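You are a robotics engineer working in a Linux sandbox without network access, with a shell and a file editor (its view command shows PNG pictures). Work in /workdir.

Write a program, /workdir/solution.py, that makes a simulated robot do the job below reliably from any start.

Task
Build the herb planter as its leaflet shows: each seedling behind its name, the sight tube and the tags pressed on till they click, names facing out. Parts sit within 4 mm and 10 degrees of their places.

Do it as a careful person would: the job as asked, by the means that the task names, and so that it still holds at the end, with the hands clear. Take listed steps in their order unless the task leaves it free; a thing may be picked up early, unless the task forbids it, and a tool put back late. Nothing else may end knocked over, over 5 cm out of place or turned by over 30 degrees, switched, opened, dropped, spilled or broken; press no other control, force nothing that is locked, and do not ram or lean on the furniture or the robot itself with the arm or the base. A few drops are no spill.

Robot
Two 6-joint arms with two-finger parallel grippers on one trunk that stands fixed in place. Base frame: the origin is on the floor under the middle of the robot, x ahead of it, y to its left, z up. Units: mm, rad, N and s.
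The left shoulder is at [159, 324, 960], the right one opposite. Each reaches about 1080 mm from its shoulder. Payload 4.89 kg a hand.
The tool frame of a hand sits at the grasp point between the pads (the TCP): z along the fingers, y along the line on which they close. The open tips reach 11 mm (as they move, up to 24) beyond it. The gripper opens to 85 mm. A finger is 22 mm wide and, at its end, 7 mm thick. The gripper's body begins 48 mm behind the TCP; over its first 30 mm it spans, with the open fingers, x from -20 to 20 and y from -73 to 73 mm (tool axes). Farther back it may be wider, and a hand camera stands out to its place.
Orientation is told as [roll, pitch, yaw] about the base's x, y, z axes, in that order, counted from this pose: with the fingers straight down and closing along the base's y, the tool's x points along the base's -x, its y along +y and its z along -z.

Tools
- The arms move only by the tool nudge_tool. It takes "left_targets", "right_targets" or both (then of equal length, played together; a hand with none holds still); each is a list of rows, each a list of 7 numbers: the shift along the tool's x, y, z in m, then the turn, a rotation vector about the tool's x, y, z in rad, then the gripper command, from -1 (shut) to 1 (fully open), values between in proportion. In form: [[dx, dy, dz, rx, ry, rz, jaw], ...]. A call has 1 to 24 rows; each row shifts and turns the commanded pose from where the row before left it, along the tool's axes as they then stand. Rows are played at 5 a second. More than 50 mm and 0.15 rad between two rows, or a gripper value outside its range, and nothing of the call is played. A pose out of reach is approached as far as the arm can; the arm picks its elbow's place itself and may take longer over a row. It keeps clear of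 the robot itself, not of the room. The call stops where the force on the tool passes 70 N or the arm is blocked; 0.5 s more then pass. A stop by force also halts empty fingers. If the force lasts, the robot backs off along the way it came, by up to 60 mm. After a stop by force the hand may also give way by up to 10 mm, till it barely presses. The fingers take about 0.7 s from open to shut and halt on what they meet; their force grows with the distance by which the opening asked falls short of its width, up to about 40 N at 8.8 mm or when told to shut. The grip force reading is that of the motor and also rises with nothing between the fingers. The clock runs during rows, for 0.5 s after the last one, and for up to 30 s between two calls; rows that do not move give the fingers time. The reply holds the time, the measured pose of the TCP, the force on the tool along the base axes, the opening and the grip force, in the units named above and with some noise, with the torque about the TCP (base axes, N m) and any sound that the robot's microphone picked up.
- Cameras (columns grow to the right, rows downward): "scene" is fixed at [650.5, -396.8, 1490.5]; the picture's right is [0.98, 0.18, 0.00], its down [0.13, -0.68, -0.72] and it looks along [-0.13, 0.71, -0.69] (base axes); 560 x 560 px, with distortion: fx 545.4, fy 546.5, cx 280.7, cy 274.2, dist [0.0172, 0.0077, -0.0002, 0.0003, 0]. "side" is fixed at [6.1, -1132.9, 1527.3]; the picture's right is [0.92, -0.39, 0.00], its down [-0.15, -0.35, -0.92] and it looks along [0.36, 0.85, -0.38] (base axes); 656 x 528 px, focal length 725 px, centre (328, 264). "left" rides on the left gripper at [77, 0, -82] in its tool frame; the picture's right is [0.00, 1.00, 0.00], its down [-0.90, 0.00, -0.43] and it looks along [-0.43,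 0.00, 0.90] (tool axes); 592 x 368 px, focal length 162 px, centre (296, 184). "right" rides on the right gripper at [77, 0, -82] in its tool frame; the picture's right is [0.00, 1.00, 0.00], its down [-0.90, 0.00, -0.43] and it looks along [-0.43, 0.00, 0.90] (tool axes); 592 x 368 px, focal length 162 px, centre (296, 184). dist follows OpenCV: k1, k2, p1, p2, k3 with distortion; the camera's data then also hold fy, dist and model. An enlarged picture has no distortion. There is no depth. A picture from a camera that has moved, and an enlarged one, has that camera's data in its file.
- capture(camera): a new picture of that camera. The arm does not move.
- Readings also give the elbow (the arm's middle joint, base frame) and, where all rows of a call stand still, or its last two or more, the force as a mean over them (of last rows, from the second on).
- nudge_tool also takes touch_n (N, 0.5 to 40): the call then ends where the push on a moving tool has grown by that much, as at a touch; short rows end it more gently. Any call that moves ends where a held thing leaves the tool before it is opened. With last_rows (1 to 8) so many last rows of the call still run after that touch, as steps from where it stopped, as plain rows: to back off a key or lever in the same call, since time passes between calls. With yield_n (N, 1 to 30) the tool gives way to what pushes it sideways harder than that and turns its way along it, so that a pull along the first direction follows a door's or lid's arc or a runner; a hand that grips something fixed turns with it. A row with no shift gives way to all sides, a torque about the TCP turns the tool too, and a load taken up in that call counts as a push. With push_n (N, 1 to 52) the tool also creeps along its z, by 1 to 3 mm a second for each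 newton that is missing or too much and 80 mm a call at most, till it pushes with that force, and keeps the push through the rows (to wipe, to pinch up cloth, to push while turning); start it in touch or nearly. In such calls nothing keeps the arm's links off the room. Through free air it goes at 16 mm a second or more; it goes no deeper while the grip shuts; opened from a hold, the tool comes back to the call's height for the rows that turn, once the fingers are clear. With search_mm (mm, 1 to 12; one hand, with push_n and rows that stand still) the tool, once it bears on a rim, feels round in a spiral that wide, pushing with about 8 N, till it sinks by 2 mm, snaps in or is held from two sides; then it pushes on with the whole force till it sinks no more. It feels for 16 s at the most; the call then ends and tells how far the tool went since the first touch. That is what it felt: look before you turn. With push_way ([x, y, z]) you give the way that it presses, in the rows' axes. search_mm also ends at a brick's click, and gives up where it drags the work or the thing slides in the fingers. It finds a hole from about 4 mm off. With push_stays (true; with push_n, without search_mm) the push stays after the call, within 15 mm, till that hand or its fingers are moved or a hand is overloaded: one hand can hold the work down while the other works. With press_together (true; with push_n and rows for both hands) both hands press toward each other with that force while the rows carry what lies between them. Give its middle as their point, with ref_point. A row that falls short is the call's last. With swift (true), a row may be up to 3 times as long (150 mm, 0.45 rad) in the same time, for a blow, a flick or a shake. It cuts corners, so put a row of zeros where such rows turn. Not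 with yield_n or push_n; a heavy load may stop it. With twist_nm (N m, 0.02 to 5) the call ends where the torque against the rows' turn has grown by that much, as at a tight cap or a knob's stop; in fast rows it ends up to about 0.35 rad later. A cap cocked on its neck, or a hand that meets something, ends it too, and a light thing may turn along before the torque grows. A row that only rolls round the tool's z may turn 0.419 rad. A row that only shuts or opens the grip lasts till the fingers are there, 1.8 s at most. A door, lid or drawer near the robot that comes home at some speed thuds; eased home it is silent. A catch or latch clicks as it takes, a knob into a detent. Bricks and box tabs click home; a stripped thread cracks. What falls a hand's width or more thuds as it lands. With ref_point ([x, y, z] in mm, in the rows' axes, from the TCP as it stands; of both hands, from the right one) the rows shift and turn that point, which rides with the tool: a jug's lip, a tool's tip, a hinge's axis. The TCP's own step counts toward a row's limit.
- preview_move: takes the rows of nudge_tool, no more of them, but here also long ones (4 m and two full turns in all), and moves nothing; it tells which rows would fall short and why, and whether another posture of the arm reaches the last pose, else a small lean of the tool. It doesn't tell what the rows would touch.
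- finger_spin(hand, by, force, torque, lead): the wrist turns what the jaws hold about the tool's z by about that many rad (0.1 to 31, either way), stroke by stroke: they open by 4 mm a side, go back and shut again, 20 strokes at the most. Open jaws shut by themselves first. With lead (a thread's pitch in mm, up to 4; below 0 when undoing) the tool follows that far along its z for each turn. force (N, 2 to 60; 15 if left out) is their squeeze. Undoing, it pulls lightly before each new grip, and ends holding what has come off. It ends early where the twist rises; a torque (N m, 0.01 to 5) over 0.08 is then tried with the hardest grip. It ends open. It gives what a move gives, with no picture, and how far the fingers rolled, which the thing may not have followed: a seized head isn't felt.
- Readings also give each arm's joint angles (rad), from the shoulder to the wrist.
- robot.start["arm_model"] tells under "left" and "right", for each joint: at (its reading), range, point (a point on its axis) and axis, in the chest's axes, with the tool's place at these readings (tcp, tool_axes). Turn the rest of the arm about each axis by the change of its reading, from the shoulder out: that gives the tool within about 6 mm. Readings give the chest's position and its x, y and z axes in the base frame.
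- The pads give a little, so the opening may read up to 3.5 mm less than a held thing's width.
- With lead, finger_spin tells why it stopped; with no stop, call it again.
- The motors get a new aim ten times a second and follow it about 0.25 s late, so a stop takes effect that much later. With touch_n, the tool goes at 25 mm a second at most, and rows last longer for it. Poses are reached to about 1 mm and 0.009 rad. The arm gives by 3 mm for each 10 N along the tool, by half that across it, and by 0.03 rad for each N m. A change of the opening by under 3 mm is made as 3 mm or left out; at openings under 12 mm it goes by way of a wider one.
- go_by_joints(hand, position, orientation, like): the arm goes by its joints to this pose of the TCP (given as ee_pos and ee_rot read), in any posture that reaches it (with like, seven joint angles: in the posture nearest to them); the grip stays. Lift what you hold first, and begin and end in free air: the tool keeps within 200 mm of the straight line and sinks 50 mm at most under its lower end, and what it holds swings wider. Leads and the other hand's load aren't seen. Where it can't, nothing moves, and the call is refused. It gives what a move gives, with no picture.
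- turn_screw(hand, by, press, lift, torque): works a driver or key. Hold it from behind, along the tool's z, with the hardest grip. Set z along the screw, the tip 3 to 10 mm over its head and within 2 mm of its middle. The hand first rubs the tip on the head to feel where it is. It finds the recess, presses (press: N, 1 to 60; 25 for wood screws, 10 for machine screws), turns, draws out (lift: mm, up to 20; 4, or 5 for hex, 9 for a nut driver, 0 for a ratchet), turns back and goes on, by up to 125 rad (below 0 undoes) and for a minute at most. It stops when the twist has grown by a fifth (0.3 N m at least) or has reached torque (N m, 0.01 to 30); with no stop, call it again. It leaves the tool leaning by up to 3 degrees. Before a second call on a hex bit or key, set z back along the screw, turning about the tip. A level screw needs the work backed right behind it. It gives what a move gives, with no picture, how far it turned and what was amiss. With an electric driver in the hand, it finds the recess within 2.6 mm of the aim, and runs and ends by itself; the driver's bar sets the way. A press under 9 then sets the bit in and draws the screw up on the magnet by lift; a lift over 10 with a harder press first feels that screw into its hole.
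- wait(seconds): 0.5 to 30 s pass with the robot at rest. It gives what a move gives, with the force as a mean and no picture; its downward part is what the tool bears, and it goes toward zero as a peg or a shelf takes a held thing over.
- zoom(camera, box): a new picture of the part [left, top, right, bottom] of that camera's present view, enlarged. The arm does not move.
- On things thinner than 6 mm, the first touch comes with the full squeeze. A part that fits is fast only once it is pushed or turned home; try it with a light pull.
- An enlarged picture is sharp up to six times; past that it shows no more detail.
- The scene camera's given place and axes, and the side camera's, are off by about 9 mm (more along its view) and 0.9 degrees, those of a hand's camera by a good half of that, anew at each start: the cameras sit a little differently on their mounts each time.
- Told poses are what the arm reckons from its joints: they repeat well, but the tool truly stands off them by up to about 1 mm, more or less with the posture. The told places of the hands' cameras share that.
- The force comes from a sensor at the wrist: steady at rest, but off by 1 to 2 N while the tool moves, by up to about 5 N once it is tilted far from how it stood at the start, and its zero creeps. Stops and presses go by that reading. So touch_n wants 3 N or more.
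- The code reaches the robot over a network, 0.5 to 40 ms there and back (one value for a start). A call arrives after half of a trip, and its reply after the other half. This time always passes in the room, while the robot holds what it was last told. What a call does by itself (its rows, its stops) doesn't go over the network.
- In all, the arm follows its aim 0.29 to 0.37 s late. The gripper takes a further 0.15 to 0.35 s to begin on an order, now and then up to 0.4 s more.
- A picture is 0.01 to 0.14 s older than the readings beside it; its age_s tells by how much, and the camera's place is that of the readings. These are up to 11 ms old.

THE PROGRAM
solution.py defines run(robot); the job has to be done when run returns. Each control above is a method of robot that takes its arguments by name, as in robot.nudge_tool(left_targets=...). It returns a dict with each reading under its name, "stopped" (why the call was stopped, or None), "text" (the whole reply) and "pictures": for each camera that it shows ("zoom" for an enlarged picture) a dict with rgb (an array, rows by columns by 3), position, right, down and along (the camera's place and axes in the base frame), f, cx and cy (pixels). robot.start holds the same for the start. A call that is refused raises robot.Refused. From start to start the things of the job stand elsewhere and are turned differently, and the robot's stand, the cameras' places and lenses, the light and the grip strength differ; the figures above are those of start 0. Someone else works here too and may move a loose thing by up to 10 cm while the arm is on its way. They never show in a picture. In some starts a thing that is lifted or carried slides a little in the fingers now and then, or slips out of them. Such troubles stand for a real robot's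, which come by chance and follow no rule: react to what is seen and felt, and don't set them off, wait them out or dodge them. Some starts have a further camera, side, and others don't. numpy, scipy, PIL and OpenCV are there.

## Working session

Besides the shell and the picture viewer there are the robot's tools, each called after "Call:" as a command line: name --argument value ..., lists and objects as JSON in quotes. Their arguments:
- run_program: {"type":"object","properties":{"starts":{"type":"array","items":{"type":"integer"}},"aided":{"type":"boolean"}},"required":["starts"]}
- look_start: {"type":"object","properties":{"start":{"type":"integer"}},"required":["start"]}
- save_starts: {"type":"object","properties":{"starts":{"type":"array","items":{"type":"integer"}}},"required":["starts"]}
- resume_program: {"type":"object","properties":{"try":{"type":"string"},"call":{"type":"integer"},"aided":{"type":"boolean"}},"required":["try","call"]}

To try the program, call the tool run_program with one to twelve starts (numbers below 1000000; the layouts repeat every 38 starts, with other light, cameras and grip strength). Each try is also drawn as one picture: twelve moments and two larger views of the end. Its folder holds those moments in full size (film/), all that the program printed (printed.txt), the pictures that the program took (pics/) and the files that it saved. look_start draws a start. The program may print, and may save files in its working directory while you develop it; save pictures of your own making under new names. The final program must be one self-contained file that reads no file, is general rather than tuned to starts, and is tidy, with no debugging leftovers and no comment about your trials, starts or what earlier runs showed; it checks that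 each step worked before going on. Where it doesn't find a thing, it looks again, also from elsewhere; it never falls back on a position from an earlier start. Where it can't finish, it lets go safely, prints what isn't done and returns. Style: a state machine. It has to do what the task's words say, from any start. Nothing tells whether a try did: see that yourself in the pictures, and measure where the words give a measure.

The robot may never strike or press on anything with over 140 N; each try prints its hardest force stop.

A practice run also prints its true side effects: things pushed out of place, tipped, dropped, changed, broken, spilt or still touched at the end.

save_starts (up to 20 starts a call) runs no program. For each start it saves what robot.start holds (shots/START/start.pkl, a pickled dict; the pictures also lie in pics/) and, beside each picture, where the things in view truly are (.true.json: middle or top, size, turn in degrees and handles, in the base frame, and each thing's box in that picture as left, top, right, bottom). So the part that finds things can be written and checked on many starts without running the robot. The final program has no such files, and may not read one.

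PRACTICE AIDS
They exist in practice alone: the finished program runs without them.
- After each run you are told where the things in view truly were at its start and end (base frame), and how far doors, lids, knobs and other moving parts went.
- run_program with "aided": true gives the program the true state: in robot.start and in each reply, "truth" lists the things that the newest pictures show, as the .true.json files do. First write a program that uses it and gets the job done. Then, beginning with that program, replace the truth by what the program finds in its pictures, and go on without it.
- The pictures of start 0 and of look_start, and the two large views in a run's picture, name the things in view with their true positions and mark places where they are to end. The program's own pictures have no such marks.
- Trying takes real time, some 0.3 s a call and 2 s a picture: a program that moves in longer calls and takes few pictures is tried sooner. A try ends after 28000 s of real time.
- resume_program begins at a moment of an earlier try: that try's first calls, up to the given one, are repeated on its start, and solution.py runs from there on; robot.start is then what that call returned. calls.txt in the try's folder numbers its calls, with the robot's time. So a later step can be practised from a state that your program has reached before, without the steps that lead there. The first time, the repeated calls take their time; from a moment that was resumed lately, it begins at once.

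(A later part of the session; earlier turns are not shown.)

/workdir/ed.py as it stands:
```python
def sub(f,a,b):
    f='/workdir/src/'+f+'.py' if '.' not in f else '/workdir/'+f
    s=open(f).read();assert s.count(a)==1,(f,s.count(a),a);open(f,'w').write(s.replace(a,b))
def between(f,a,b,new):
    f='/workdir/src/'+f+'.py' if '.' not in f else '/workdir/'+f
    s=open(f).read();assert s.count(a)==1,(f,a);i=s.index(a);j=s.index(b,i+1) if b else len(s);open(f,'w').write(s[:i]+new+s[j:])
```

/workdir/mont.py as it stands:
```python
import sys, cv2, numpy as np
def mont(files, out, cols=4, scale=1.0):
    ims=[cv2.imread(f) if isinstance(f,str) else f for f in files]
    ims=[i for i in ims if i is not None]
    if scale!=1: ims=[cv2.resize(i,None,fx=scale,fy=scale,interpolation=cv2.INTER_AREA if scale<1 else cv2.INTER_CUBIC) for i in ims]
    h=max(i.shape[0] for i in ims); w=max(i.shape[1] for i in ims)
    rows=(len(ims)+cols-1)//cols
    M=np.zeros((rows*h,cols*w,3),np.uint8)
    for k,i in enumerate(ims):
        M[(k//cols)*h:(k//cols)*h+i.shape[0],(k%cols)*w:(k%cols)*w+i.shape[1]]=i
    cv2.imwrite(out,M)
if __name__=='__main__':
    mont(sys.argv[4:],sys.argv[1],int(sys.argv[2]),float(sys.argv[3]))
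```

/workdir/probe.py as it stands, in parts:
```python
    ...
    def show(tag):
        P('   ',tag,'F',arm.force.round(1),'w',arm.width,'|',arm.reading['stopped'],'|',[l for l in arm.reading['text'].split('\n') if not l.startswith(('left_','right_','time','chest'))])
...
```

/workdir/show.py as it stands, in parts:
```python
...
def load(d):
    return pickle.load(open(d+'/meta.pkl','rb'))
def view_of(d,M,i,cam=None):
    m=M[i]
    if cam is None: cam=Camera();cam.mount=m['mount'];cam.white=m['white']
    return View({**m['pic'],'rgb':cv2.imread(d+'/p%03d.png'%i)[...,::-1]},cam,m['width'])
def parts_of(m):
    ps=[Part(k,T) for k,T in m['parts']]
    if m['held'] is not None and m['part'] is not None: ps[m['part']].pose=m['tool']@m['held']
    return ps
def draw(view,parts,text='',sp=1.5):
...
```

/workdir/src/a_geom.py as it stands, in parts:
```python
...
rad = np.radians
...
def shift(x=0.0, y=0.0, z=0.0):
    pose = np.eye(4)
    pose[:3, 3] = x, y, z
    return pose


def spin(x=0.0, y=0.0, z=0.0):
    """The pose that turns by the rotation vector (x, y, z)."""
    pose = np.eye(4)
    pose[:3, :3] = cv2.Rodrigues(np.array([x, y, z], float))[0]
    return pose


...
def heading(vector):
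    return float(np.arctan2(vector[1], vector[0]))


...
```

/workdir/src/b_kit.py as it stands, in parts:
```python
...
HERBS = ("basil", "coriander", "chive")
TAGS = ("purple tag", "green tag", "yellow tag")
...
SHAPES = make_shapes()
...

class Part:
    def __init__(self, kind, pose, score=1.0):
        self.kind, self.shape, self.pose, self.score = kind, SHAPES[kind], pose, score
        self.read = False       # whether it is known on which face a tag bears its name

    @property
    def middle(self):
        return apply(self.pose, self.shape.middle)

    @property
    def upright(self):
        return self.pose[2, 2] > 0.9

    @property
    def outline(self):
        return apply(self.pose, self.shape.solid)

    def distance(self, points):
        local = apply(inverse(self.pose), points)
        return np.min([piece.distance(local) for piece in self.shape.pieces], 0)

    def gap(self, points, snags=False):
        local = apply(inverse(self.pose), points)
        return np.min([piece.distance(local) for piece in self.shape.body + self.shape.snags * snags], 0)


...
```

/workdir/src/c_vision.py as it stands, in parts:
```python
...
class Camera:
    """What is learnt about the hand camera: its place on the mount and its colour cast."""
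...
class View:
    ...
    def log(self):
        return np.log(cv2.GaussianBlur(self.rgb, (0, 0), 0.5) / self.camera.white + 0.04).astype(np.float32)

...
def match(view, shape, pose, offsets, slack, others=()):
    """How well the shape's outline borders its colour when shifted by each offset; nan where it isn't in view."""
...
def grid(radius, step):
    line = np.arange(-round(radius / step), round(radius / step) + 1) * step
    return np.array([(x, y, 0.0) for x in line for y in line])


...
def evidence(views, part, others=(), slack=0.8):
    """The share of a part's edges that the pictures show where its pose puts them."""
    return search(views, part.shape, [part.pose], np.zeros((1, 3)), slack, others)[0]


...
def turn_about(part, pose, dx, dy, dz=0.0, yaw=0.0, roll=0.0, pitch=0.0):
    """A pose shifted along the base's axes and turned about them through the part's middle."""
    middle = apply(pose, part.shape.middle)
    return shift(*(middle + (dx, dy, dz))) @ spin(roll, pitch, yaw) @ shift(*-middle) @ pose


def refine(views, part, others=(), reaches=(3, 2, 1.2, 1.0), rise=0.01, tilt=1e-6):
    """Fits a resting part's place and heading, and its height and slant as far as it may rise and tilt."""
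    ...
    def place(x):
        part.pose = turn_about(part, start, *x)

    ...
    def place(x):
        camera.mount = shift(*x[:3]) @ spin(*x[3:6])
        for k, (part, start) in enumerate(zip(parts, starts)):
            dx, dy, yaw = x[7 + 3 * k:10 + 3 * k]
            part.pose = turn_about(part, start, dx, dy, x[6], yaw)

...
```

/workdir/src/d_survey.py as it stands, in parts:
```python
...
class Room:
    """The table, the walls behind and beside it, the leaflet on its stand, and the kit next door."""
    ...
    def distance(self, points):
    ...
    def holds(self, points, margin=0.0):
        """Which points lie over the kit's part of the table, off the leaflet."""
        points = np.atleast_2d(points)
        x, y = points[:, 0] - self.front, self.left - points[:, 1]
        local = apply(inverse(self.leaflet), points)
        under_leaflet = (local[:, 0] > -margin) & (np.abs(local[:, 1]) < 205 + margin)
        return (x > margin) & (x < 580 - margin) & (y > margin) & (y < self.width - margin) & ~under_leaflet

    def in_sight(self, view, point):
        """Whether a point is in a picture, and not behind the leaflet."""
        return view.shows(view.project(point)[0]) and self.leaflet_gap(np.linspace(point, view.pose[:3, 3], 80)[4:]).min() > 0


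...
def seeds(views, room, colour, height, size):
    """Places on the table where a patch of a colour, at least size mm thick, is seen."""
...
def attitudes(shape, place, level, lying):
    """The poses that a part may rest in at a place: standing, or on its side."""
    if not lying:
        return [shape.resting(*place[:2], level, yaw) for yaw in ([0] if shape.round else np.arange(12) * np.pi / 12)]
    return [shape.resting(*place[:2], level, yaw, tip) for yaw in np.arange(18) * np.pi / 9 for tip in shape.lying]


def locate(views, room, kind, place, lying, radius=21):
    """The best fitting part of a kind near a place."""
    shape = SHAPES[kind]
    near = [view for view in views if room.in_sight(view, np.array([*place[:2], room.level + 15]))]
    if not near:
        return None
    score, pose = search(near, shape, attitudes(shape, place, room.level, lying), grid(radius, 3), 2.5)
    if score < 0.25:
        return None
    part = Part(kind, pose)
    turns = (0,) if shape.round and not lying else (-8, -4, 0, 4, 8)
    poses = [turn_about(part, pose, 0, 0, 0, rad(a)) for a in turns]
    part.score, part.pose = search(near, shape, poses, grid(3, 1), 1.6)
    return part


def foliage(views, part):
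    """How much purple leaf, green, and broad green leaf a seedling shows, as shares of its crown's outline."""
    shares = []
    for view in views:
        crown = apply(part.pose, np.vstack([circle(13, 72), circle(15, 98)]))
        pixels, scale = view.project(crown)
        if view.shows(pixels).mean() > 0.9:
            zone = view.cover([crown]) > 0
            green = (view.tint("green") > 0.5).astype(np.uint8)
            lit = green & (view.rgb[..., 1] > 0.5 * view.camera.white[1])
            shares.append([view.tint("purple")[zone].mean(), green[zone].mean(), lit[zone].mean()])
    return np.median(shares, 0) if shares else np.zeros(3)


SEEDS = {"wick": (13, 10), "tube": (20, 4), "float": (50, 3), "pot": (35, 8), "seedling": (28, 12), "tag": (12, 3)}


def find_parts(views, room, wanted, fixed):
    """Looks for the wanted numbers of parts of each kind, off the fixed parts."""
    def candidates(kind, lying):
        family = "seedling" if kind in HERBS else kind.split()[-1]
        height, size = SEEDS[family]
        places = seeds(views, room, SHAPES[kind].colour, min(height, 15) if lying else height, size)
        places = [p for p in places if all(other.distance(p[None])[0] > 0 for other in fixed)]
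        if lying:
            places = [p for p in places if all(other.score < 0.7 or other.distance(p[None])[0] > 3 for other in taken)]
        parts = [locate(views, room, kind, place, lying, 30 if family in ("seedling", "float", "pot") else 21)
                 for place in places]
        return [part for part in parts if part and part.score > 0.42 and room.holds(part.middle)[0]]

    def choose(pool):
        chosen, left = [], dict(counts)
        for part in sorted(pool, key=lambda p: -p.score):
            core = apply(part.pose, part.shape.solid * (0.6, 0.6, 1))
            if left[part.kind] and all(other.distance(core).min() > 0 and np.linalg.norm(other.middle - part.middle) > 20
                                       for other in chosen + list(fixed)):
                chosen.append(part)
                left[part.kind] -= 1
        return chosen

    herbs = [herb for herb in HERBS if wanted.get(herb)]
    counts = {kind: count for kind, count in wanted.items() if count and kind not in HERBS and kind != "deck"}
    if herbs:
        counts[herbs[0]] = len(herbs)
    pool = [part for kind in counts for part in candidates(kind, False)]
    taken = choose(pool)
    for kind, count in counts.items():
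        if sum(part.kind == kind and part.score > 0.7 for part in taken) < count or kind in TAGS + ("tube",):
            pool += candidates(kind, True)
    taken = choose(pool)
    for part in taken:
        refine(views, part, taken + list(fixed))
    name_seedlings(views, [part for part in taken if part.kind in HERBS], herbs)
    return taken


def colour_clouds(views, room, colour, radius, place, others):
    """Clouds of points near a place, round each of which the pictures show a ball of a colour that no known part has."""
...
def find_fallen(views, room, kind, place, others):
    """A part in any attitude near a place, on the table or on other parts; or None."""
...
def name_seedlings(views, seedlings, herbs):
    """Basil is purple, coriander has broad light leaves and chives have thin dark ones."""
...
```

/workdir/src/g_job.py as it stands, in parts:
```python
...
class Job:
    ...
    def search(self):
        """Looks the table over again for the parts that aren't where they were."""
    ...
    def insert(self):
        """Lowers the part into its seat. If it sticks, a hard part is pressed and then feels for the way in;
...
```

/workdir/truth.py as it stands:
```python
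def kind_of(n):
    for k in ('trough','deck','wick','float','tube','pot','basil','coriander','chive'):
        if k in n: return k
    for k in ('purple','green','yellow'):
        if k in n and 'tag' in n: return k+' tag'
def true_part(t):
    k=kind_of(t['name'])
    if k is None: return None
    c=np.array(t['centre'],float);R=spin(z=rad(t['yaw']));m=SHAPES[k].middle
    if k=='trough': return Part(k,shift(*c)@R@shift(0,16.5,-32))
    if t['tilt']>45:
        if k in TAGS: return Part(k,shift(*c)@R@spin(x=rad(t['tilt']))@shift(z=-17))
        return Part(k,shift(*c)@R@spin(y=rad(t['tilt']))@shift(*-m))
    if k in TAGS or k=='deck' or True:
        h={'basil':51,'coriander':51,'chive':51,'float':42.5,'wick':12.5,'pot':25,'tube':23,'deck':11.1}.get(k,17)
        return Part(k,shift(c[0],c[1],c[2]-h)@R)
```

```bash
cd /workdir && cat > t_cand.py <<'EOF'
# pool of survey candidates with scores and labels -> /tmp/cand.pkl
import sys,time
from multiprocessing import Pool
exec(open('show.py').read().split("if __name__")[0])
def setup(d):
    M=load(d);cam=Camera();cam.white=M[1]['white'];k=min(20,len(M)-1);cam.mount=M[k]['mount']
    views=[view_of(d,M,i,cam) for i in range(1,9)]
    room=Room(*M[k]['room'][:3]);room.leaflet=M[k]['room'][3]
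    T={}
    for m in M[:14]:
        for t in m['truth']:
            p=true_part(t)
            if p: T[(t['name'],tuple(np.round(np.array(t['centre'])/10)))]=p
    fixed=[Part(*p) for p in M[14]['parts'] if p[0] in('trough','deck')]
    return views,room,list(T.values()),fixed,[view_of(d,M,i,cam) for i in range(9,14)]
def one(d):
    views,room,T,fixed,around=setup(d);out=[]
    for kind in ['wick','float','tube','pot','basil',*TAGS]:
        family = "seedling" if kind in HERBS else kind.split()[-1]
        height, size = SEEDS[family]
        for lying in (0,1):
            places = seeds(views, room, SHAPES[kind].colour, min(height, 15) if lying else height, size)
            places = [p for p in places if all(other.distance(p[None])[0] > 0 for other in fixed)]
            if lying: places=[p for p in places if all(o.kind in('wick','tube','float')+TAGS or not o.upright or o.distance(p[None])[0]>3 for o in T)]
            got=[]
            for pl in places:
                p=locate(views,room,kind,pl,lying,30 if family in ("seedling", "float", "pot") else 21)
                if p and p.score>.3 and room.holds(p.middle)[0] and all(np.linalg.norm(p.middle-q.middle)>3 for q in got):
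                    got.append(p);m=p.score;p=Part(kind,p.pose);refine(views,p,fixed);e=evidence(views,p,fixed);e2=evidence(views,p,fixed,1.6)
                    ok=any((q.kind==kind or q.kind in HERBS and kind in HERBS) and np.linalg.norm(p.middle-q.middle)<5 and q.upright==p.upright for q in T)
                    out.append((d,kind,lying,ok,m,e,e2,p.pose))
    return d,out,[(q.kind,q.pose) for q in T]
def runs(rs):
    ds={}
    for r in rs:
        for d in sorted(glob.glob('runs/'+r+'*')):
            if len(load(d))>20: ds.setdefault(d.split('start')[1],d)
    return list(ds.values())
if __name__=='__main__':
    with Pool(2) as p: pickle.dump(p.map(one,runs(sys.argv[1:])),open('/tmp/cand.pkl','wb'))
EOF
time OMP_NUM_THREADS=1 timeout 3000 python3 t_cand.py 021 020 019 018
```

```text
Still running in the background as job /tmp/bash_jobs.1000/f8b6a356051b (pid 7898).
```

```bash
cd /workdir && cat > t_cand2.py <<'EOF'
exec(open('show.py').read().split("if __name__")[0])
R=pickle.load(open('/tmp/cand.pkl','rb'))
fam=lambda k:'seed' if k in HERBS else k.split()[-1]
for f in ['wick','float','tube','pot','seed','tag']:
    tr=[];fa=[];miss=[]
    for d,out,T in R:
        T=[Part(*t) for t in T]
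        for q in T:
            if fam(q.kind)!=f: continue
            c=[o for o in out if o[3] and fam(o[1])==f and np.linalg.norm(Part(o[1],o[7]).middle-q.middle)<5]
            if c: tr.append(max(c,key=lambda o:o[4])[4:7])
            else: miss.append((d[14:],q.kind,q.middle.round().tolist(),q.upright))
        for o in out:
            if fam(o[1])==f and not o[3] and all(q.distance(Part(o[1],o[7]).middle[None])[0]>4 for q in T): fa.append(o[4:7])
    tr=np.array(tr);fa=np.array(fa).reshape(-1,3)
    print(f,len(tr),'miss',miss)
    for n,w in (('m',(1,0,0)),('e',(0,1,0)),('e2',(0,0,1)),('m+e',(.5,.5,0))):
        print('   ',n,'true',np.sort(tr@w)[:7].round(2),'med %.2f'%np.median(tr@w),'false',len(fa),np.sort(fa@w)[::-1][:7].round(2))
EOF
python3 t_cand2.py
```

```text
wick 87 miss []
    m true [0.35 0.37 0.43 0.43 0.44 0.49 0.51] med 0.73 false 52 [0.53 0.43 0.42 0.39 0.39 0.38 0.38]
    e true [0.76 0.79 0.79 0.81 0.81 0.82 0.83] med 0.94 false 52 [0.7  0.65 0.61 0.6  0.52 0.5  0.5 ]
    e2 true [0.35 0.37 0.43 0.44 0.45 0.45 0.49] med 0.72 false 52 [0.46 0.45 0.36 0.36 0.35 0.35 0.35]
    m+e true [0.6  0.62 0.65 0.68 0.69 0.69 0.7 ] med 0.83 false 52 [0.56 0.52 0.52 0.5  0.48 0.44 0.42]
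float 29 miss []
    m true [0.53 0.55 0.58 0.59 0.63 0.64 0.7 ] med 0.76 false 35 [0.63 0.6  0.57 0.53 0.51 0.5  0.49]
    e true [0.64 0.65 0.66 0.67 0.7  0.78 0.8 ] med 0.84 false 35 [0.6  0.59 0.59 0.55 0.55 0.55 0.55]
    e2 true [0.52 0.57 0.58 0.58 0.6  0.65 0.67] med 0.75 false 35 [0.51 0.49 0.49 0.49 0.49 0.48 0.47]
    m+e true [0.6  0.61 0.67 0.73 0.74 0.76 0.76] med 0.80 false 35 [0.56 0.55 0.52 0.52 0.51 0.51 0.51]
tube 29 miss []
    m true [0.53 0.55 0.55 0.57 0.62 0.62 0.63] med 0.66 false 27 [0.47 0.42 0.4  0.4  0.36 0.36 0.36]
    e true [0.74 0.78 0.81 0.82 0.83 0.83 0.84] med 0.88 false 27 [0.56 0.56 0.54 0.54 0.53 0.51 0.5 ]
    e2 true [0.54 0.56 0.57 0.58 0.61 0.63 0.64] med 0.68 false 27 [0.39 0.37 0.34 0.33 0.33 0.32 0.32]
    m+e true [0.64 0.71 0.71 0.72 0.72 0.72 0.73] med 0.77 false 27 [0.48 0.44 0.43 0.43 0.43 0.42 0.42]
pot 87 miss []
    m true [0.67 0.7  0.71 0.72 0.72 0.73 0.74] med 0.92 false 1 [0.41]
    e true [0.59 0.65 0.65 0.66 0.66 0.67 0.69] med 0.94 false 1 [0.36]
    e2 true [0.58 0.59 0.62 0.64 0.68 0.68 0.7 ] med 0.89 false 1 [0.25]
    m+e true [0.7  0.73 0.74 0.74 0.77 0.79 0.8 ] med 0.92 false 1 [0.38]
seed 87 miss []
    m true [0.53 0.6  0.61 0.62 0.64 0.64 0.68] med 0.84 false 36 [0.48 0.43 0.42 0.42 0.41 0.4  0.4 ]
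    e true [0.7  0.74 0.8  0.82 0.83 0.84 0.85] med 0.95 false 36 [0.56 0.53 0.5  0.47 0.46 0.46 0.45]
    e2 true [0.51 0.59 0.6  0.62 0.63 0.68 0.7 ] med 0.84 false 36 [0.39 0.37 0.35 0.35 0.35 0.34 0.33]
    m+e true [0.67 0.68 0.71 0.71 0.75 0.77 0.78] med 0.89 false 36 [0.48 0.46 0.46 0.45 0.43 0.42 0.41]
tag 87 miss []
    m true [0.37 0.41 0.43 0.46 0.52 0.53 0.55] med 0.75 false 15 [0.38 0.37 0.36 0.36 0.34 0.32 0.32]
    e true [0.46 0.58 0.65 0.68 0.68 0.69 0.71] med 0.86 false 15 [0.46 0.45 0.43 0.42 0.42 0.4  0.39]
    e2 true [0.36 0.37 0.41 0.44 0.54 0.54 0.56] med 0.75 false 15 [0.35 0.34 0.33 0.33 0.33 0.32 0.3 ]
    m+e true [0.42 0.49 0.54 0.57 0.62 0.62 0.63] med 0.81 false 15 [0.41 0.4  0.39 0.39 0.37 0.37 0.35]
```

```bash
cd /workdir && for d in runs/01[3-9]_start* runs/02[01]_start*; do grep -a -B2 "slipped" $d/log.txt | grep -av "^--" | tail -30 | awk -v d=$d '/DROP/{skip=1} /slipped/{ if(!skip) print d, $0, "|", prev; skip=0} {prev=$0}' | cut -c1-220; done
```

```text
runs/020_start36 ** 972 s setback in carry: the yellow tag slipped |      #718 {} the held thing left the tool ['heard: thud'] off [-38.6  28.3 115.1] F [0.7, -2.4, -0.1] w 16.0
runs/020_start6 ** 616 s setback in grasp: the basil slipped |      #438 {} the held thing left the tool [] off [-209.2 -365.2   37.4] F [-0.5, 0.2, -0.8] w 20.1
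```

```bash
cd /workdir && for d in runs/01[3-9]_start* runs/02[01]_start*; do grep -a "left the tool" $d/log.txt | grep -av "w 2[01]\.[0-9]$\|w 19\.[0-9]$" | sed "s|^|$d|" | cut -c6-170; done | head -30; echo; for d in runs/02[0]_start* runs/019_start* runs/018*; do echo $d $(grep -a '^\*\*' $d/log.txt | grep -av "in place\|found 16\|is built" | sed 's/\*\* [0-9]* s //; s/setback in //' | tr '\n' ';' | cut -c1-260); done
```

```text
013_start4     #164 {} the held thing left the tool []  F [-0.4, 0.0, 0.2] w 28.7
013_start4     #511 {} the held thing left the tool ['heard: thud'] off [-0.6  0.4 41.5] F [1.0, 1.3, 2.1] w 0.0
013_start4** 750 s setback in recover: stopped in row 10 (left hand): the held thing left the tool; the commanded pose is now the measured one
014_start17     #83 {} the held thing left the tool []  F [-0.5, 0.1, -0.4] w 22.4
014_start19     #83 {} the held thing left the tool []  F [-0.7, 0.3, 0.8] w 29.2
014_start6     #116 {} the held thing left the tool []  F [-0.1, 0.4, 0.8] w 22.4
014_start6** 224 s setback in carry: stopped in row 16 (left hand): the held thing left the tool; the commanded pose is now the measured one
014_start6     #417 {} the held thing left the tool ['heard: thud'] off [-124.4 -276.4   82.5] F [-0.8, 0.4, -0.9] w 0.0
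014_start6** 594 s setback in carry: stopped in row 6 (left hand): the held thing left the tool; the commanded pose is now the measured one
018_start1     #167 {} the held thing left the tool []  F [-0.1, -0.3, 0.5] w 28.5
018_start35     #197 {'touch_n': 4} the held thing left the tool [] off [-0.2  0.1  1.8] F [-0.3, 0.1, -0.4] w 18.9
019_start14     #166 {} the held thing left the tool []  F [-1.1, 1.5, 2.0] w 28.1
019_start34     #96 {} the held thing left the tool []  F [0.8, 0.2, 0.0] w 22.4
019_start36     #95 {} the held thing left the tool [] off [-149.8 -323.1   33.8] F [0.4, -0.3, -0.5] w 18.9
019_start36     #186 {'touch_n': 4} the held thing left the tool [] off [-0.2 -0.3 -1.6] F [-0.6, 0.3, 4.7] w 18.9
019_start6     #111 {'touch_n': 4} the held thing left the tool [] off [ 0.3 -0.4  1.4] F [1.9, -1.4, 1.5] w 18.4
020_start0     #100 {} the held thing left the tool [] off [-284.9  -28.2   84.3] F [-0.5, 0.0, -0.9] w 18.7
020_start14     #237 {'touch_n': 3} the held thing left the tool [] off [-0.5 -0.5 -0.3] F [0.6, -0.5, 2.6] w 18.8
020_start3     #130 {} the held thing left the tool []  F [-0.5, 0.6, 0.3] w 22.4
020_start33     #183 {} the held thing left the tool [] off [-83.5 216.2  67.5] F [0.2, -0.1, -0.3] w 18.8
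020_start36     #96 {} the held thing left the tool []  F [0.2, -0.2, -0.1] w 25.2
020_start36     #718 {} the held thing left the tool ['heard: thud'] off [-38.6  28.3 115.1] F [0.7, -2.4, -0.1] w 16.0
020_start6     #182 {'touch_n': 4} the held thing left the tool [] off [-0.3 -0.1 -2.2] F [0.1, 0.7, 0.5] w 18.7
021_start10     #96 {} the held thing left the tool []  F [-0.1, 0.4, -0.2] w 28.0
021_start17     #131 {} the held thing left the tool []  F [-0.7, -0.4, -0.1] w 22.0
021_start18     #255 {} the held thing left the tool []  F [0.7, -0.2, 0.3] w 28.1
021_start5     #203 {} the held thing left the tool []  F [0.2, 0.3, 0.3] w 22.3

runs/020_start0 grasp: the wick isn't between the fingers;
runs/020_start14 grasp: the wick isn't between the fingers;
runs/020_start2 grasp: the float isn't seen in the fingers;
runs/020_start3 approach: the pot isn't where it was;
runs/020_start30
runs/020_start32 found 15 parts;
runs/020_start33 NOTES.md base.py build.py dev.py dims.pkl dims.py drops.py ed.py leaf.py lg.sh mont.py pics plotc.py probe.py probe2.py probe3.py rect.py replay.py resume.txt rooms.pkl runs sd.sh shots show.py sm.sh snap.py solution.py src src_013 src_014 src_019b start0 stats.pkl stats.py t1.py t_a.py t_all.py t_b.py t_b12.py t_b13.py t_c.py t_cand.py t_cand2.py t_clut.py t_col.py t_corner.py t_corner2.py t_d.py t_deck.py t_float.py t_hand.py t_ik.py t_leaf.py t_over.py t_plan.py t_rel.py t_slip.py t_survey.py t_sv.py t_why.py t_world.py truth.py v miss wick;
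runs/020_start34
runs/020_start36 carry: the yellow tag slipped;
runs/020_start6 grasp: the basil slipped;
runs/020_start7 grasp: the wick isn't between the fingers;
runs/020_start8 NOTES.md base.py build.py dev.py dims.pkl dims.py drops.py ed.py leaf.py lg.sh mont.py pics plotc.py probe.py probe2.py probe3.py rect.py replay.py resume.txt rooms.pkl runs sd.sh shots show.py sm.sh snap.py solution.py src src_013 src_014 src_019b start0 stats.pkl stats.py t1.py t_a.py t_all.py t_b.py t_b12.py t_b13.py t_c.py t_cand.py t_cand2.py t_clut.py t_col.py t_corner.py t_corner2.py t_d.py t_deck.py t_float.py t_hand.py t_ik.py t_leaf.py t_over.py t_plan.py t_rel.py t_slip.py t_survey.py t_sv.py t_why.py t_world.py truth.py v miss wick;** miss wick;** miss wick;** miss wick;insert: the wick doesn't go home;
runs/019_start14 release: no place to look from;
runs/019_start15 NOTES.md base.py build.py dev.py dims.pkl dims.py drops.py ed.py leaf.py lg.sh mont.py pics plotc.py probe.py probe2.py probe3.py rect.py replay.py resume.txt rooms.pkl runs sd.sh shots show.py sm.sh snap.py solution.py src src_013 src_014 src_019b start0 stats.pkl stats.py t1.py t_a.py t_all.py t_b.py t_b12.py t_b13.py t_c.py t_cand.py t_cand2.py t_clut.py t_col.py t_corner.py t_corner2.py t_d.py t_deck.py t_float.py t_hand.py t_ik.py t_leaf.py t_over.py t_plan.py t_rel.py t_slip.py t_survey.py t_sv.py t_why.py t_world.py truth.py v miss deck;
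runs/019_start19
runs/019_start2 release: the deck isn't seen in its place;search: no deck in sight;search: no deck in sight;search: no deck in sight;search: no deck in sight;not done: deck, tube, pot, pot, pot, basil, coriander, chive, purple tag, green tag, yellow tag;
runs/019_start30 grasp: the wick isn't between the fingers;release: the purple tag isn't seen in its place;search: no purple tag in sight;search: no purple tag in sight;search: no purple tag in sight;search: no purple tag in sight;not done: purple tag, green tag, yellow tag;
runs/019_start32 found 15 parts;** miss deck;set_down: the tube didn't stay where it was put;release: the green tag isn't seen in its place;choose: no way to take the green tag;choose: no way to take the green tag;choose: no way to take the green tag;choose: no way to take the
runs/019_start33 NOTES.md base.py build.py dev.py dims.pkl dims.py drops.py ed.py leaf.py lg.sh mont.py pics plotc.py probe.py probe2.py probe3.py rect.py replay.py resume.txt rooms.pkl runs sd.sh shots show.py sm.sh snap.py solution.py src src_013 src_014 src_019b start0 stats.pkl stats.py t1.py t_a.py t_all.py t_b.py t_b12.py t_b13.py t_c.py t_cand.py t_cand2.py t_clut.py t_col.py t_corner.py t_corner2.py t_d.py t_deck.py t_float.py t_hand.py t_ik.py t_leaf.py t_over.py t_plan.py t_rel.py t_slip.py t_survey.py t_sv.py t_why.py t_world.py truth.py v miss wick;release: the deck isn't seen in its place;choose: no way to take the deck;choose: no way to take the deck;choose: no way to take the deck;choose: no way to take the deck;not done: deck, tube, pot, pot, pot, basil, coriander, chive, purple tag, gre
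runs/019_start34 release: the deck isn't seen in its place;choose: no way to take the deck;choose: no way to take the deck;choose: no way to take the deck;choose: no way to take the deck;not done: deck, tube, pot, pot, pot, basil, coriander, chive, purple tag, green tag, yello
runs/019_start36 grasp: the wick isn't seen in the fingers;** miss wick;
runs/019_start6 release: no place to look from;
runs/019_start7 grasp: the wick isn't between the fingers;** miss wick;
runs/019_start8 grasp: the wick isn't between the fingers;** miss wick;
runs/018_start1
runs/018_start13
runs/018_start35 NOTES.md base.py build.py dev.py dims.pkl dims.py drops.py ed.py leaf.py lg.sh mont.py pics plotc.py probe.py probe2.py probe3.py rect.py replay.py resume.txt rooms.pkl runs sd.sh shots show.py sm.sh snap.py solution.py src src_013 src_014 src_019b start0 stats.pkl stats.py t1.py t_a.py t_all.py t_b.py t_b12.py t_b13.py t_c.py t_cand.py t_cand2.py t_clut.py t_col.py t_corner.py t_corner2.py t_d.py t_deck.py t_float.py t_hand.py t_ik.py t_leaf.py t_over.py t_plan.py t_rel.py t_slip.py t_survey.py t_sv.py t_why.py t_world.py truth.py v miss wick;
```

```bash
cd /workdir && for s in 17 4 20 22 18 21; do echo "=== $s"; grep -a -A14 "DROP" runs/021_start$s/log.txt | grep -a "DROP\|fallen\|in place\|track \(wick\|tube\)\|sweep" | cut -c1-130 | head -14; done
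```

```text
=== 17
** DROP wick 1.00 [-28.  -0.  66.]
  sweep ['wick'] []
     p32 track wick 0.51 moved [-1.1  1.1 -0.2] err [ -4.   -1.7 -10.6]
     p33 track wick 0.57 moved [ 1.   3.5 -0. ] err [ -2.    0.7 -10.4]
** 281 s the wick is in place
     p34 track wick 0.96 moved [ 0.1 -0.   0. ] err [ 0.2 -0.  -0.2]
     p35 track wick 0.93 moved [-0.2  0.1  0. ] err [ 0.   0.  -0.2]
** DROP wick 1.00 [38.  1. 66.]
  sweep ['wick'] []
     p46 track wick 0.58 moved [-2.8 -3.   0.3] err [ -2.    4.9 -10.1]
     p47 track wick 0.50 moved [ 0.1 -0.1 -0.2] err [  0.9   7.8 -10.6]
** 392 s the wick is in place
** 436 s the float is in place
** DROP pot 1.00 [-94.   0. 124.]
=== 4
** DROP wick 1.00 [-94.  -0.  65.]
  sweep ['wick'] []
     p26 track wick 0.71 moved [-2.2 -2.7  0.4] err [  2.8  -1.8 -10.4]
     p27 track wick 0.57 moved [-1.2  3.7 -0.2] err [  3.9   4.6 -11. ]
     p27 track wick 0.57 moved [-1.   3.9 -0.2] err [  3.9   4.5 -11. ]
     p28 track wick 0.59 moved [ 3.2 -0.1 -0.2] err [  8.1   0.5 -11. ]
** 259 s the wick is in place
     p29 track wick 1.00 moved [-0.   0.2  0. ] err [ 0.3  0.4 -0.6]
     p30 track wick 0.98 moved [-0.1 -0.1  0. ] err [ 0.2  0.3 -0.6]
** DROP wick 0.84 [ 37.   0. 108.]
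  sweep ['wick'] []
     p47 track wick 0.41 moved [ 2.4 -0.9 -0.2] err [-8.8  0.9 -8.1]
     p48 track wick 0.34 moved [0. 0. 0.] err [-11.2   1.8  -7.9]
     p48 track wick 0.33 moved [0. 0. 0.] err [-11.7   1.7  -7.9]
=== 20
** DROP wick 1.00 [-94.  -0.  65.]
  sweep ['wick'] []
     p26 track wick 0.90 moved [-0.7 -0.2  0.5] err [-0.4 -0.1  1. ]
     p27 track wick 0.98 moved [-0.3 -0.2 -0.6] err [-0.  -0.1 -0.2]
** 233 s the wick is in place
     p28 track wick 0.93 moved [0. 0. 0.] err [ 0.6  0.4 -0.4]
     p29 track wick 0.96 moved [-0.1 -0.4  0. ] err [ 0.5 -0.  -0.4]
** DROP tube 1.00 [102.   0. 144.]
  sweep ['tube'] []
  fallen? p77..80 tube [638. 268.] None cpu 6
  fallen? p81..84 tube [638. 436.] None cpu 0
  fallen? p85..88 tube [626. 306.] 0.51 at [635. 277. 879.] tilt 24 err [-1.6  8.8 43.2] cpu 6
     p89 track tube 0.31 moved [0. 0. 0.] err [-1.6  8.8 43.2]
  sweep ['tube'] []
=== 22
** DROP float 1.00 [102.  -1.  84.]
  sweep ['float'] []
** 518 s the float is in place
** DROP tube 1.00 [102.   0. 143.]
  sweep ['tube'] []
  fallen? p76..79 tube [691. 301.] None cpu 7
  fallen? p80..83 tube [697. 469.] None cpu 2
  fallen? p84..87 tube [681. 340.] None cpu 6
  sweep ['tube'] []
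  fallen? p96..99 tube [691. 301.] None cpu 7
  fallen? p100..103 tube [697. 469.] None cpu 2
  fallen? p104..107 tube [681. 340.] None cpu 7
  sweep ['tube'] []
  fallen? p116..119 tube [691. 301.] None cpu 8
=== 18
** DROP wick 0.69 [   6. -130.  195.]
  sweep ['wick'] [('wick', np.float64(0.53), [771.0, 507.0, 751.0])]
     p52 track wick 0.27 moved [0. 0. 0.] err [ -2.  -65.8   0.9]
     p52 track wick 0.27 moved [0. 0. 0.] err [ -2.1 -65.6   0.9]
     p53 track wick 0.12 moved [0. 0. 0.] err [ -2.1 -65.6   0.9]
     p53 track wick 0.11 moved [0. 0. 0.] err [ -2.  -66.    0.9]
     p54 track wick 0.23 moved [0. 0. 0.] err [ -2.  -66.    0.9]
     p54 track wick 0.22 moved [0. 0. 0.] err [ -2.1 -65.6   0.9]
     p55 track wick 0.11 moved [0. 0. 0.] err [ -2.1 -65.6   0.9]
     p55 track wick 0.11 moved [0. 0. 0.] err [ -2.2 -65.6   0.9]
=== 21
** DROP wick 0.78 [-35.  -7. 131.]
  sweep ['wick'] []
     p32 track wick 0.27 moved [0. 0. 0.] err [ -8.9 -26.    0.6]
     p32 track wick 0.31 moved [0. 0. 0.] err [ -8.4 -25.7   0.6]
     p33 track wick 0.13 moved [0. 0. 0.] err [ -8.4 -25.7   0.6]
     p33 track wick 0.15 moved [0. 0. 0.] err [ -8.7 -26.4   0.6]
     p34 track wick 0.23 moved [0. 0. 0.] err [ -8.7 -26.4   0.6]
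     p34 track wick 0.24 moved [0. 0. 0.] err [ -9.2 -25.9   0.6]
     p35 track wick 0.18 moved [0. 0. 0.] err [ -9.2 -25.9   0.6]
     p35 track wick 0.18 moved [0. 0. 0.] err [ -9.3 -25.7   0.6]
```

```bash
cd /workdir && for s in 20 22 18 4 10 5; do echo "=== $s"; grep -a "DROP\|fallen\|no way" runs/021_start$s/log.txt | cut -c1-130 | uniq | head -12 | tail -8; done
```

```text
=== 20
  fallen? p85..88 tube [626. 306.] 0.51 at [635. 277. 879.] tilt 24 err [-1.6  8.8 43.2] cpu 6
  fallen? p98..101 tube [635. 277.] None cpu 6
  fallen? p102..105 tube [638. 436.] None cpu 0
  fallen? p106..109 tube [626. 306.] None cpu 6
  fallen? p118..121 tube [635. 277.] None cpu 4
  fallen? p122..125 tube [638. 436.] None cpu 0
  fallen? p126..129 tube [626. 306.] None cpu 6
  fallen? p138..141 tube [635. 277.] None cpu 6
=== 22
  fallen? p80..83 tube [697. 469.] None cpu 2
  fallen? p84..87 tube [681. 340.] None cpu 6
  fallen? p96..99 tube [691. 301.] None cpu 7
  fallen? p100..103 tube [697. 469.] None cpu 2
  fallen? p104..107 tube [681. 340.] None cpu 7
  fallen? p116..119 tube [691. 301.] None cpu 8
  fallen? p120..123 tube [697. 469.] None cpu 2
  fallen? p124..127 tube [682. 340.] None cpu 6
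=== 18
  fallen? p60..63 wick [652. 356.] None cpu 4
  fallen? p64..67 wick [769. 424.] None cpu 4
  fallen? p68..71 wick [765. 294.] None cpu 5
** 668 s setback in choose: no way to take the wick
  fallen? p84..87 wick [769. 424.] None cpu 4
  fallen? p88..91 wick [765. 294.] None cpu 5
** 859 s setback in choose: no way to take the wick
  fallen? p104..107 wick [769. 424.] None cpu 4
=== 4
  fallen? p51..54 wick [636. 340.] 0.90 at [648. 338. 767.] tilt 121 err [ 0.8 -0.3 -0.8] a109.0 cpu 4
** 482 s setback in choose: no way to take the wick
** 545 s setback in choose: no way to take the wick
** 610 s setback in choose: no way to take the wick
** 676 s setback in choose: no way to take the wick
** 743 s setback in choose: no way to take the wick
** 807 s setback in choose: no way to take the wick
** 872 s setback in choose: no way to take the wick
=== 10
  fallen? p42..45 wick [673. 315.] 0.70 at [738. 286. 758.] tilt 113 err [0.6 0.8 0.6] a90.8 cpu 4
** 410 s setback in choose: no way to take the wick
** 474 s setback in choose: no way to take the wick
** 540 s setback in choose: no way to take the wick
** 607 s setback in choose: no way to take the wick
** 676 s setback in choose: no way to take the wick
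** 743 s setback in choose: no way to take the wick
** 809 s setback in choose: no way to take the wick
=== 5
** 534 s setback in choose: no way to take the wick
** 588 s setback in choose: no way to take the wick
** 654 s setback in choose: no way to take the wick
** 718 s setback in choose: no way to take the wick
** 781 s setback in choose: no way to take the wick
** 847 s setback in choose: no way to take the wick
** 910 s setback in choose: no way to take the wick
** 973 s setback in choose: no way to take the wick
```

```bash
cd /workdir && python3 - <<'EOF'
exec(open('show.py').read().split("if __name__")[0])
ims=[]
for r,ii in (('20',(77,78)),('22',(76,77)),('18',(60,61)),('4',(51,52)),('10',(42,43)),('17',(32,33))):
    d='runs/021_start'+r;M=load(d)
    for i in ii: ims.append(draw(view_of(d,M,i),[],'%s:%d'%(r,i)))
mont(ims,'v/a.png',4,0.75)
EOF
```

```text
(no output)
```

View /workdir/v/a.png

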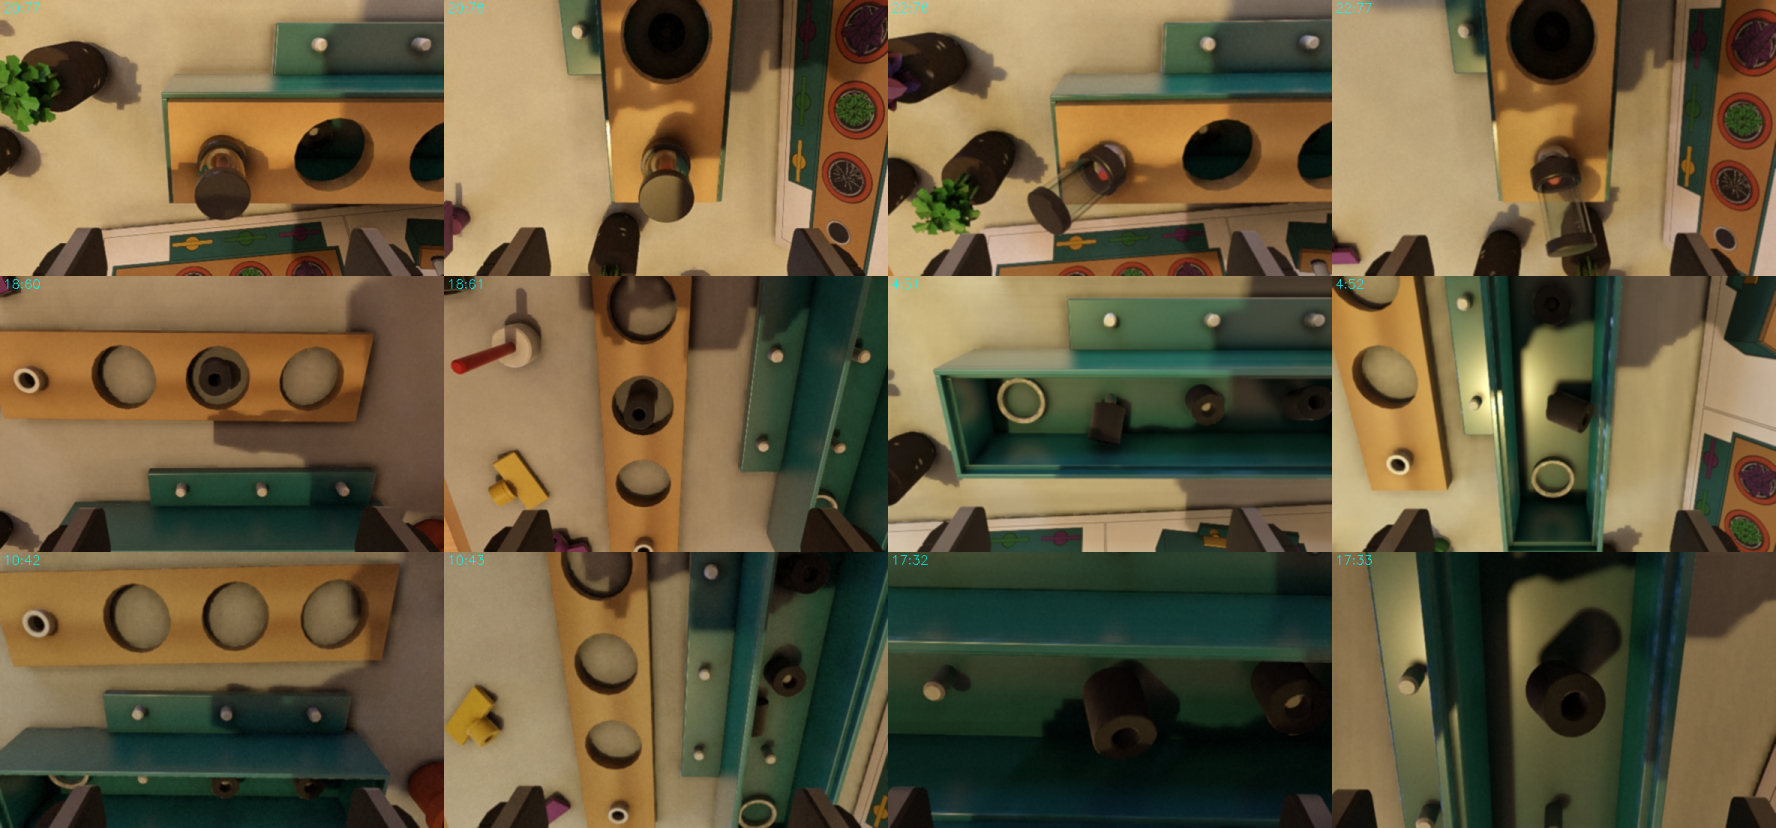

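```bash
cd /workdir && cat > /tmp/e6.py <<'EOF'
import sys;sys.path.insert(0,'/workdir')
from ed import *
sub('b_kit','''class Part:
''','''def family(kind):
    return "seedling" if kind in HERBS else kind.split()[-1]


class Part:
''')
between('d_survey','def locate(','def foliage(','''def locate(views, room, kind, place, lying, others):
    """The best fitting part of a kind near a place; its score tells how well its colour and its edges show."""
    shape, radius = SHAPES[kind], 30 if family(kind) in ("seedling", "float", "pot") else 21
    near = [view for view in views if room.in_sight(view, np.array([*place[:2], room.level + 15]))]
    if not near:
        return None
    score, pose = search(near, shape, attitudes(shape, place, room.level, lying), grid(radius, 3), 2.5)
    if score < 0.25:
        return None
    part = Part(kind, pose)
    turns = (0,) if shape.round and not lying else (-8, -4, 0, 4, 8)
    poses = [turn_about(part, pose, 0, 0, 0, rad(a)) for a in turns]
    score, part.pose = search(near, shape, poses, grid(3, 1), 1.6)
    if score < 0.3:
        return None
    refine(near, part, others)
    part.score = (score + evidence(near, part, others)) / 2
    return part


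''')
between('d_survey','SEEDS = {','    def choose(pool):','''SEEDS = {"wick": (13, 10), "tube": (20, 4), "float": (50, 3), "pot": (35, 8), "seedling": (28, 12), "tag": (12, 3)}
SURE = 0.66     # a part found with a lower score needs a closer look


def find_parts(views, room, wanted, fixed, mistakes=()):
    """Looks for the wanted numbers of parts of each kind, off the fixed parts and unlike earlier mistakes."""
    def candidates(kind, lying):
        height, size = SEEDS[family(kind)]
        places = seeds(views, room, SHAPES[kind].colour, min(height, 15) if lying else height, size)
        places = [p for p in places if all(other.distance(p[None])[0] > 0 for other in fixed)]
        if lying:
            places = [p for p in places if all(other.score < SURE or other.distance(p[None])[0] > 3 for other in taken)]
        parts = filter(None, (locate(views, room, kind, place, lying, fixed) for place in places))
        return [part for part in parts if part.score > 0.41 and room.holds(part.middle)[0]
                and (part.score > SURE or all(np.linalg.norm(part.middle - other.middle) > 12 for other in mistakes))]

''')
sub('d_survey','part.kind == kind and part.score > 0.7 for part in taken) < count','part.kind == kind and part.score > 0.75 for part in taken) < count')
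EOF
python3 /tmp/e6.py; cat > t_fall.py <<'EOF'
# replay of the close searches: python3 t_fall.py 021
import sys,time,re
from multiprocessing import Pool
exec(open('show.py').read().split("if __name__")[0])
def one(c):
    d,a,b,kind,x,y=c;M=load(d);m=M[b];views=[view_of(d,M,i) for i in range(a,b+1)];room=Room(*m['room'][:3]);room.leaflet=m['room'][3]
    others=parts_of(m);t=time.process_time()
    T=[np.array(t['centre']) for i in range(a,b+1) for t in M[i]['truth'] if kind_of(t['name'])==kind]
    T=[c for c in T if all(o.kind!=kind or np.linalg.norm(o.middle-c)>8 for o in others)]
    p=find_fallen(views,room,kind,np.array([x,y,room.level+40]),others)
    near=[c for c in T if np.abs(c[:2]-(x,y)).max()<90]
    return ' '.join(map(str,(d[14:],a,kind,'true',near[0].round() if near else None,'->',p and '%.2f %s tilt %.0f err %.0f'%(p.score,p.middle.round(),np.degrees(np.arccos(p.pose[2,2])),min([np.linalg.norm(p.middle-c) for c in T],default=999)),'cpu %.0f'%(time.process_time()-t))))
if __name__=='__main__':
    C=[]
    for d in sorted(glob.glob('runs/'+sys.argv[1]+'*')):
        n={}
        for l in open(d+'/log.txt'):
            g=re.match(r'  fallen\? p(\d+)\.\.(\d+) ([a-z ]+) \[\s*([-\d.]+)\s+([-\d.]+)\]',l)
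            if 'DROP' in l: n={}
            if g:
                n[g[3]]=n.get(g[3],0)+1
                if n[g[3]]<=4: C.append((d,int(g[1]),int(g[2]),g[3],float(g[4]),float(g[5])))
    if len(sys.argv)>2: C=[c for c in C if c[3] in sys.argv[2:]]
    with Pool(2) as p:
        for l in p.imap(one,C): print(l,flush=True)
EOF
cat > /tmp/e7.py <<'EOF'
import sys;sys.path.insert(0,'/workdir')
from ed import *
between('d_survey','def find_fallen(','def name_seedlings(','''def find_fallen(views, room, kind, place, others):
    """A part in any attitude near a place, on the table or on other parts; or None."""
    shape = SHAPES[kind]
    cores = [piece for piece in shape.pieces if piece.colour == shape.colour and isinstance(piece, Round)]
    slants = np.arccos(np.linspace(1, -1, 90))
    poses = [spin(z=2.4 * k) @ spin(x=slant) @ spin(z=roll) @ shift(z=-(core.low + core.high) / 2)
             for k, slant in enumerate(slants) for core in cores
             for roll in ([0] if shape.round else np.arange(6) * np.pi / 6)]
    radius, found = 0.7 * min(cores[0].radius, 0.7 * (cores[0].high - cores[0].low)), []
    for cloud in colour_clouds(views, room, shape.colour, radius, place, others):
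        middle = cloud.mean(0)
        guesses = [search(views, shape, [shift(*middle) @ pose], cloud - middle, 2.5) for pose in poses]
        for score, pose in sorted(guesses, key=lambda guess: -guess[0])[:8]:
            part = Part(kind, pose)
            refine(views, part, others, (6, 4, 2.5, 1.5, 1.2, 1.0), 10, 0.3)
            part.score = (evidence(views, part, others) + evidence(views, part, others, 1.6)) / 2
            inner = 0.7 * part.outline + 0.3 * part.middle
            free = np.min([other.gap(inner) for other in others], 0) > 0    # the rest may be in a hole
            if part.score > 0.5 and inner[:, 2].min() > room.level and free.mean() > 0.45:
                found.append(part)
    part = max(found, key=lambda part: part.score, default=None)
    if part and kind == "wick" and part.pose[2, 2] < 0:     # its ends are alike
        part.pose = part.pose @ shift(*shape.middle) @ spin(x=np.pi) @ shift(*-shape.middle)
    if part:
        up = part.pose[2, :2]       # as with any part on its side, y is to point upward
        part.pose = part.pose @ spin(z=heading(up) - np.pi / 2 if shape.round else np.pi * (up[1] < 0))
    return part


''')
EOF
python3 /tmp/e7.py; time OMP_NUM_THREADS=1 python3 t_fall.py 021
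```

```text
10 42 wick true [737. 285. 757.] -> 0.69 [737. 286. 758.] tilt 71 err 2 cpu 6
11 95 basil true [682. 401. 857.] -> None cpu 3
11 99 basil true [685. 412. 828.] -> None cpu 1
11 103 basil true None -> None cpu 4
11 119 basil true [685. 412. 828.] -> None cpu 1
16 36 wick true [648. 322. 760.] -> 0.92 [648. 323. 759.] tilt 0 err 2 cpu 1
18 26 wick true None -> None cpu 6
18 30 wick true None -> None cpu 7
18 56 wick true None -> None cpu 5
18 60 wick true [633. 352. 753.] -> 0.71 [634. 351. 759.] tilt 6 err 6 cpu 5
18 64 wick true None -> None cpu 5
18 68 wick true None -> None cpu 6
20 77 tube true [637. 268. 836.] -> 0.57 [641. 270. 837.] tilt 11 err 4 cpu 10
20 81 tube true None -> 0.64 [654. 387. 788.] tilt 170 err 129 cpu 5
20 85 tube true [637. 268. 836.] -> 0.74 [637. 268. 836.] tilt 0 err 0 cpu 11
20 98 tube true [637. 268. 836.] -> 0.63 [638. 269. 836.] tilt 5 err 2 cpu 11
21 36 wick true [606. 449. 760.] -> 0.92 [606. 449. 760.] tilt 0 err 1 cpu 2
22 22 yellow tag true [450. 429. 757.] -> 0.72 [450. 429. 756.] tilt 0 err 1 cpu 13
22 76 tube true [695. 284. 838.] -> 0.82 [694. 285. 837.] tilt 41 err 1 cpu 14
22 80 tube true None -> None cpu 9
22 84 tube true [695. 284. 838.] -> 0.78 [694. 285. 838.] tilt 41 err 1 cpu 10
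22 96 tube true [695. 284. 838.] -> 0.82 [694. 285. 838.] tilt 41 err 1 cpu 13
4 51 wick true [647. 338. 768.] -> 0.90 [648. 338. 767.] tilt 59 err 1 cpu 6
5 48 wick true [565. 438. 756.] -> 0.63 [565. 440. 753.] tilt 61 err 3 cpu 2
real	1m20.988s
user	2m36.812s
sys	0m0.192s
```

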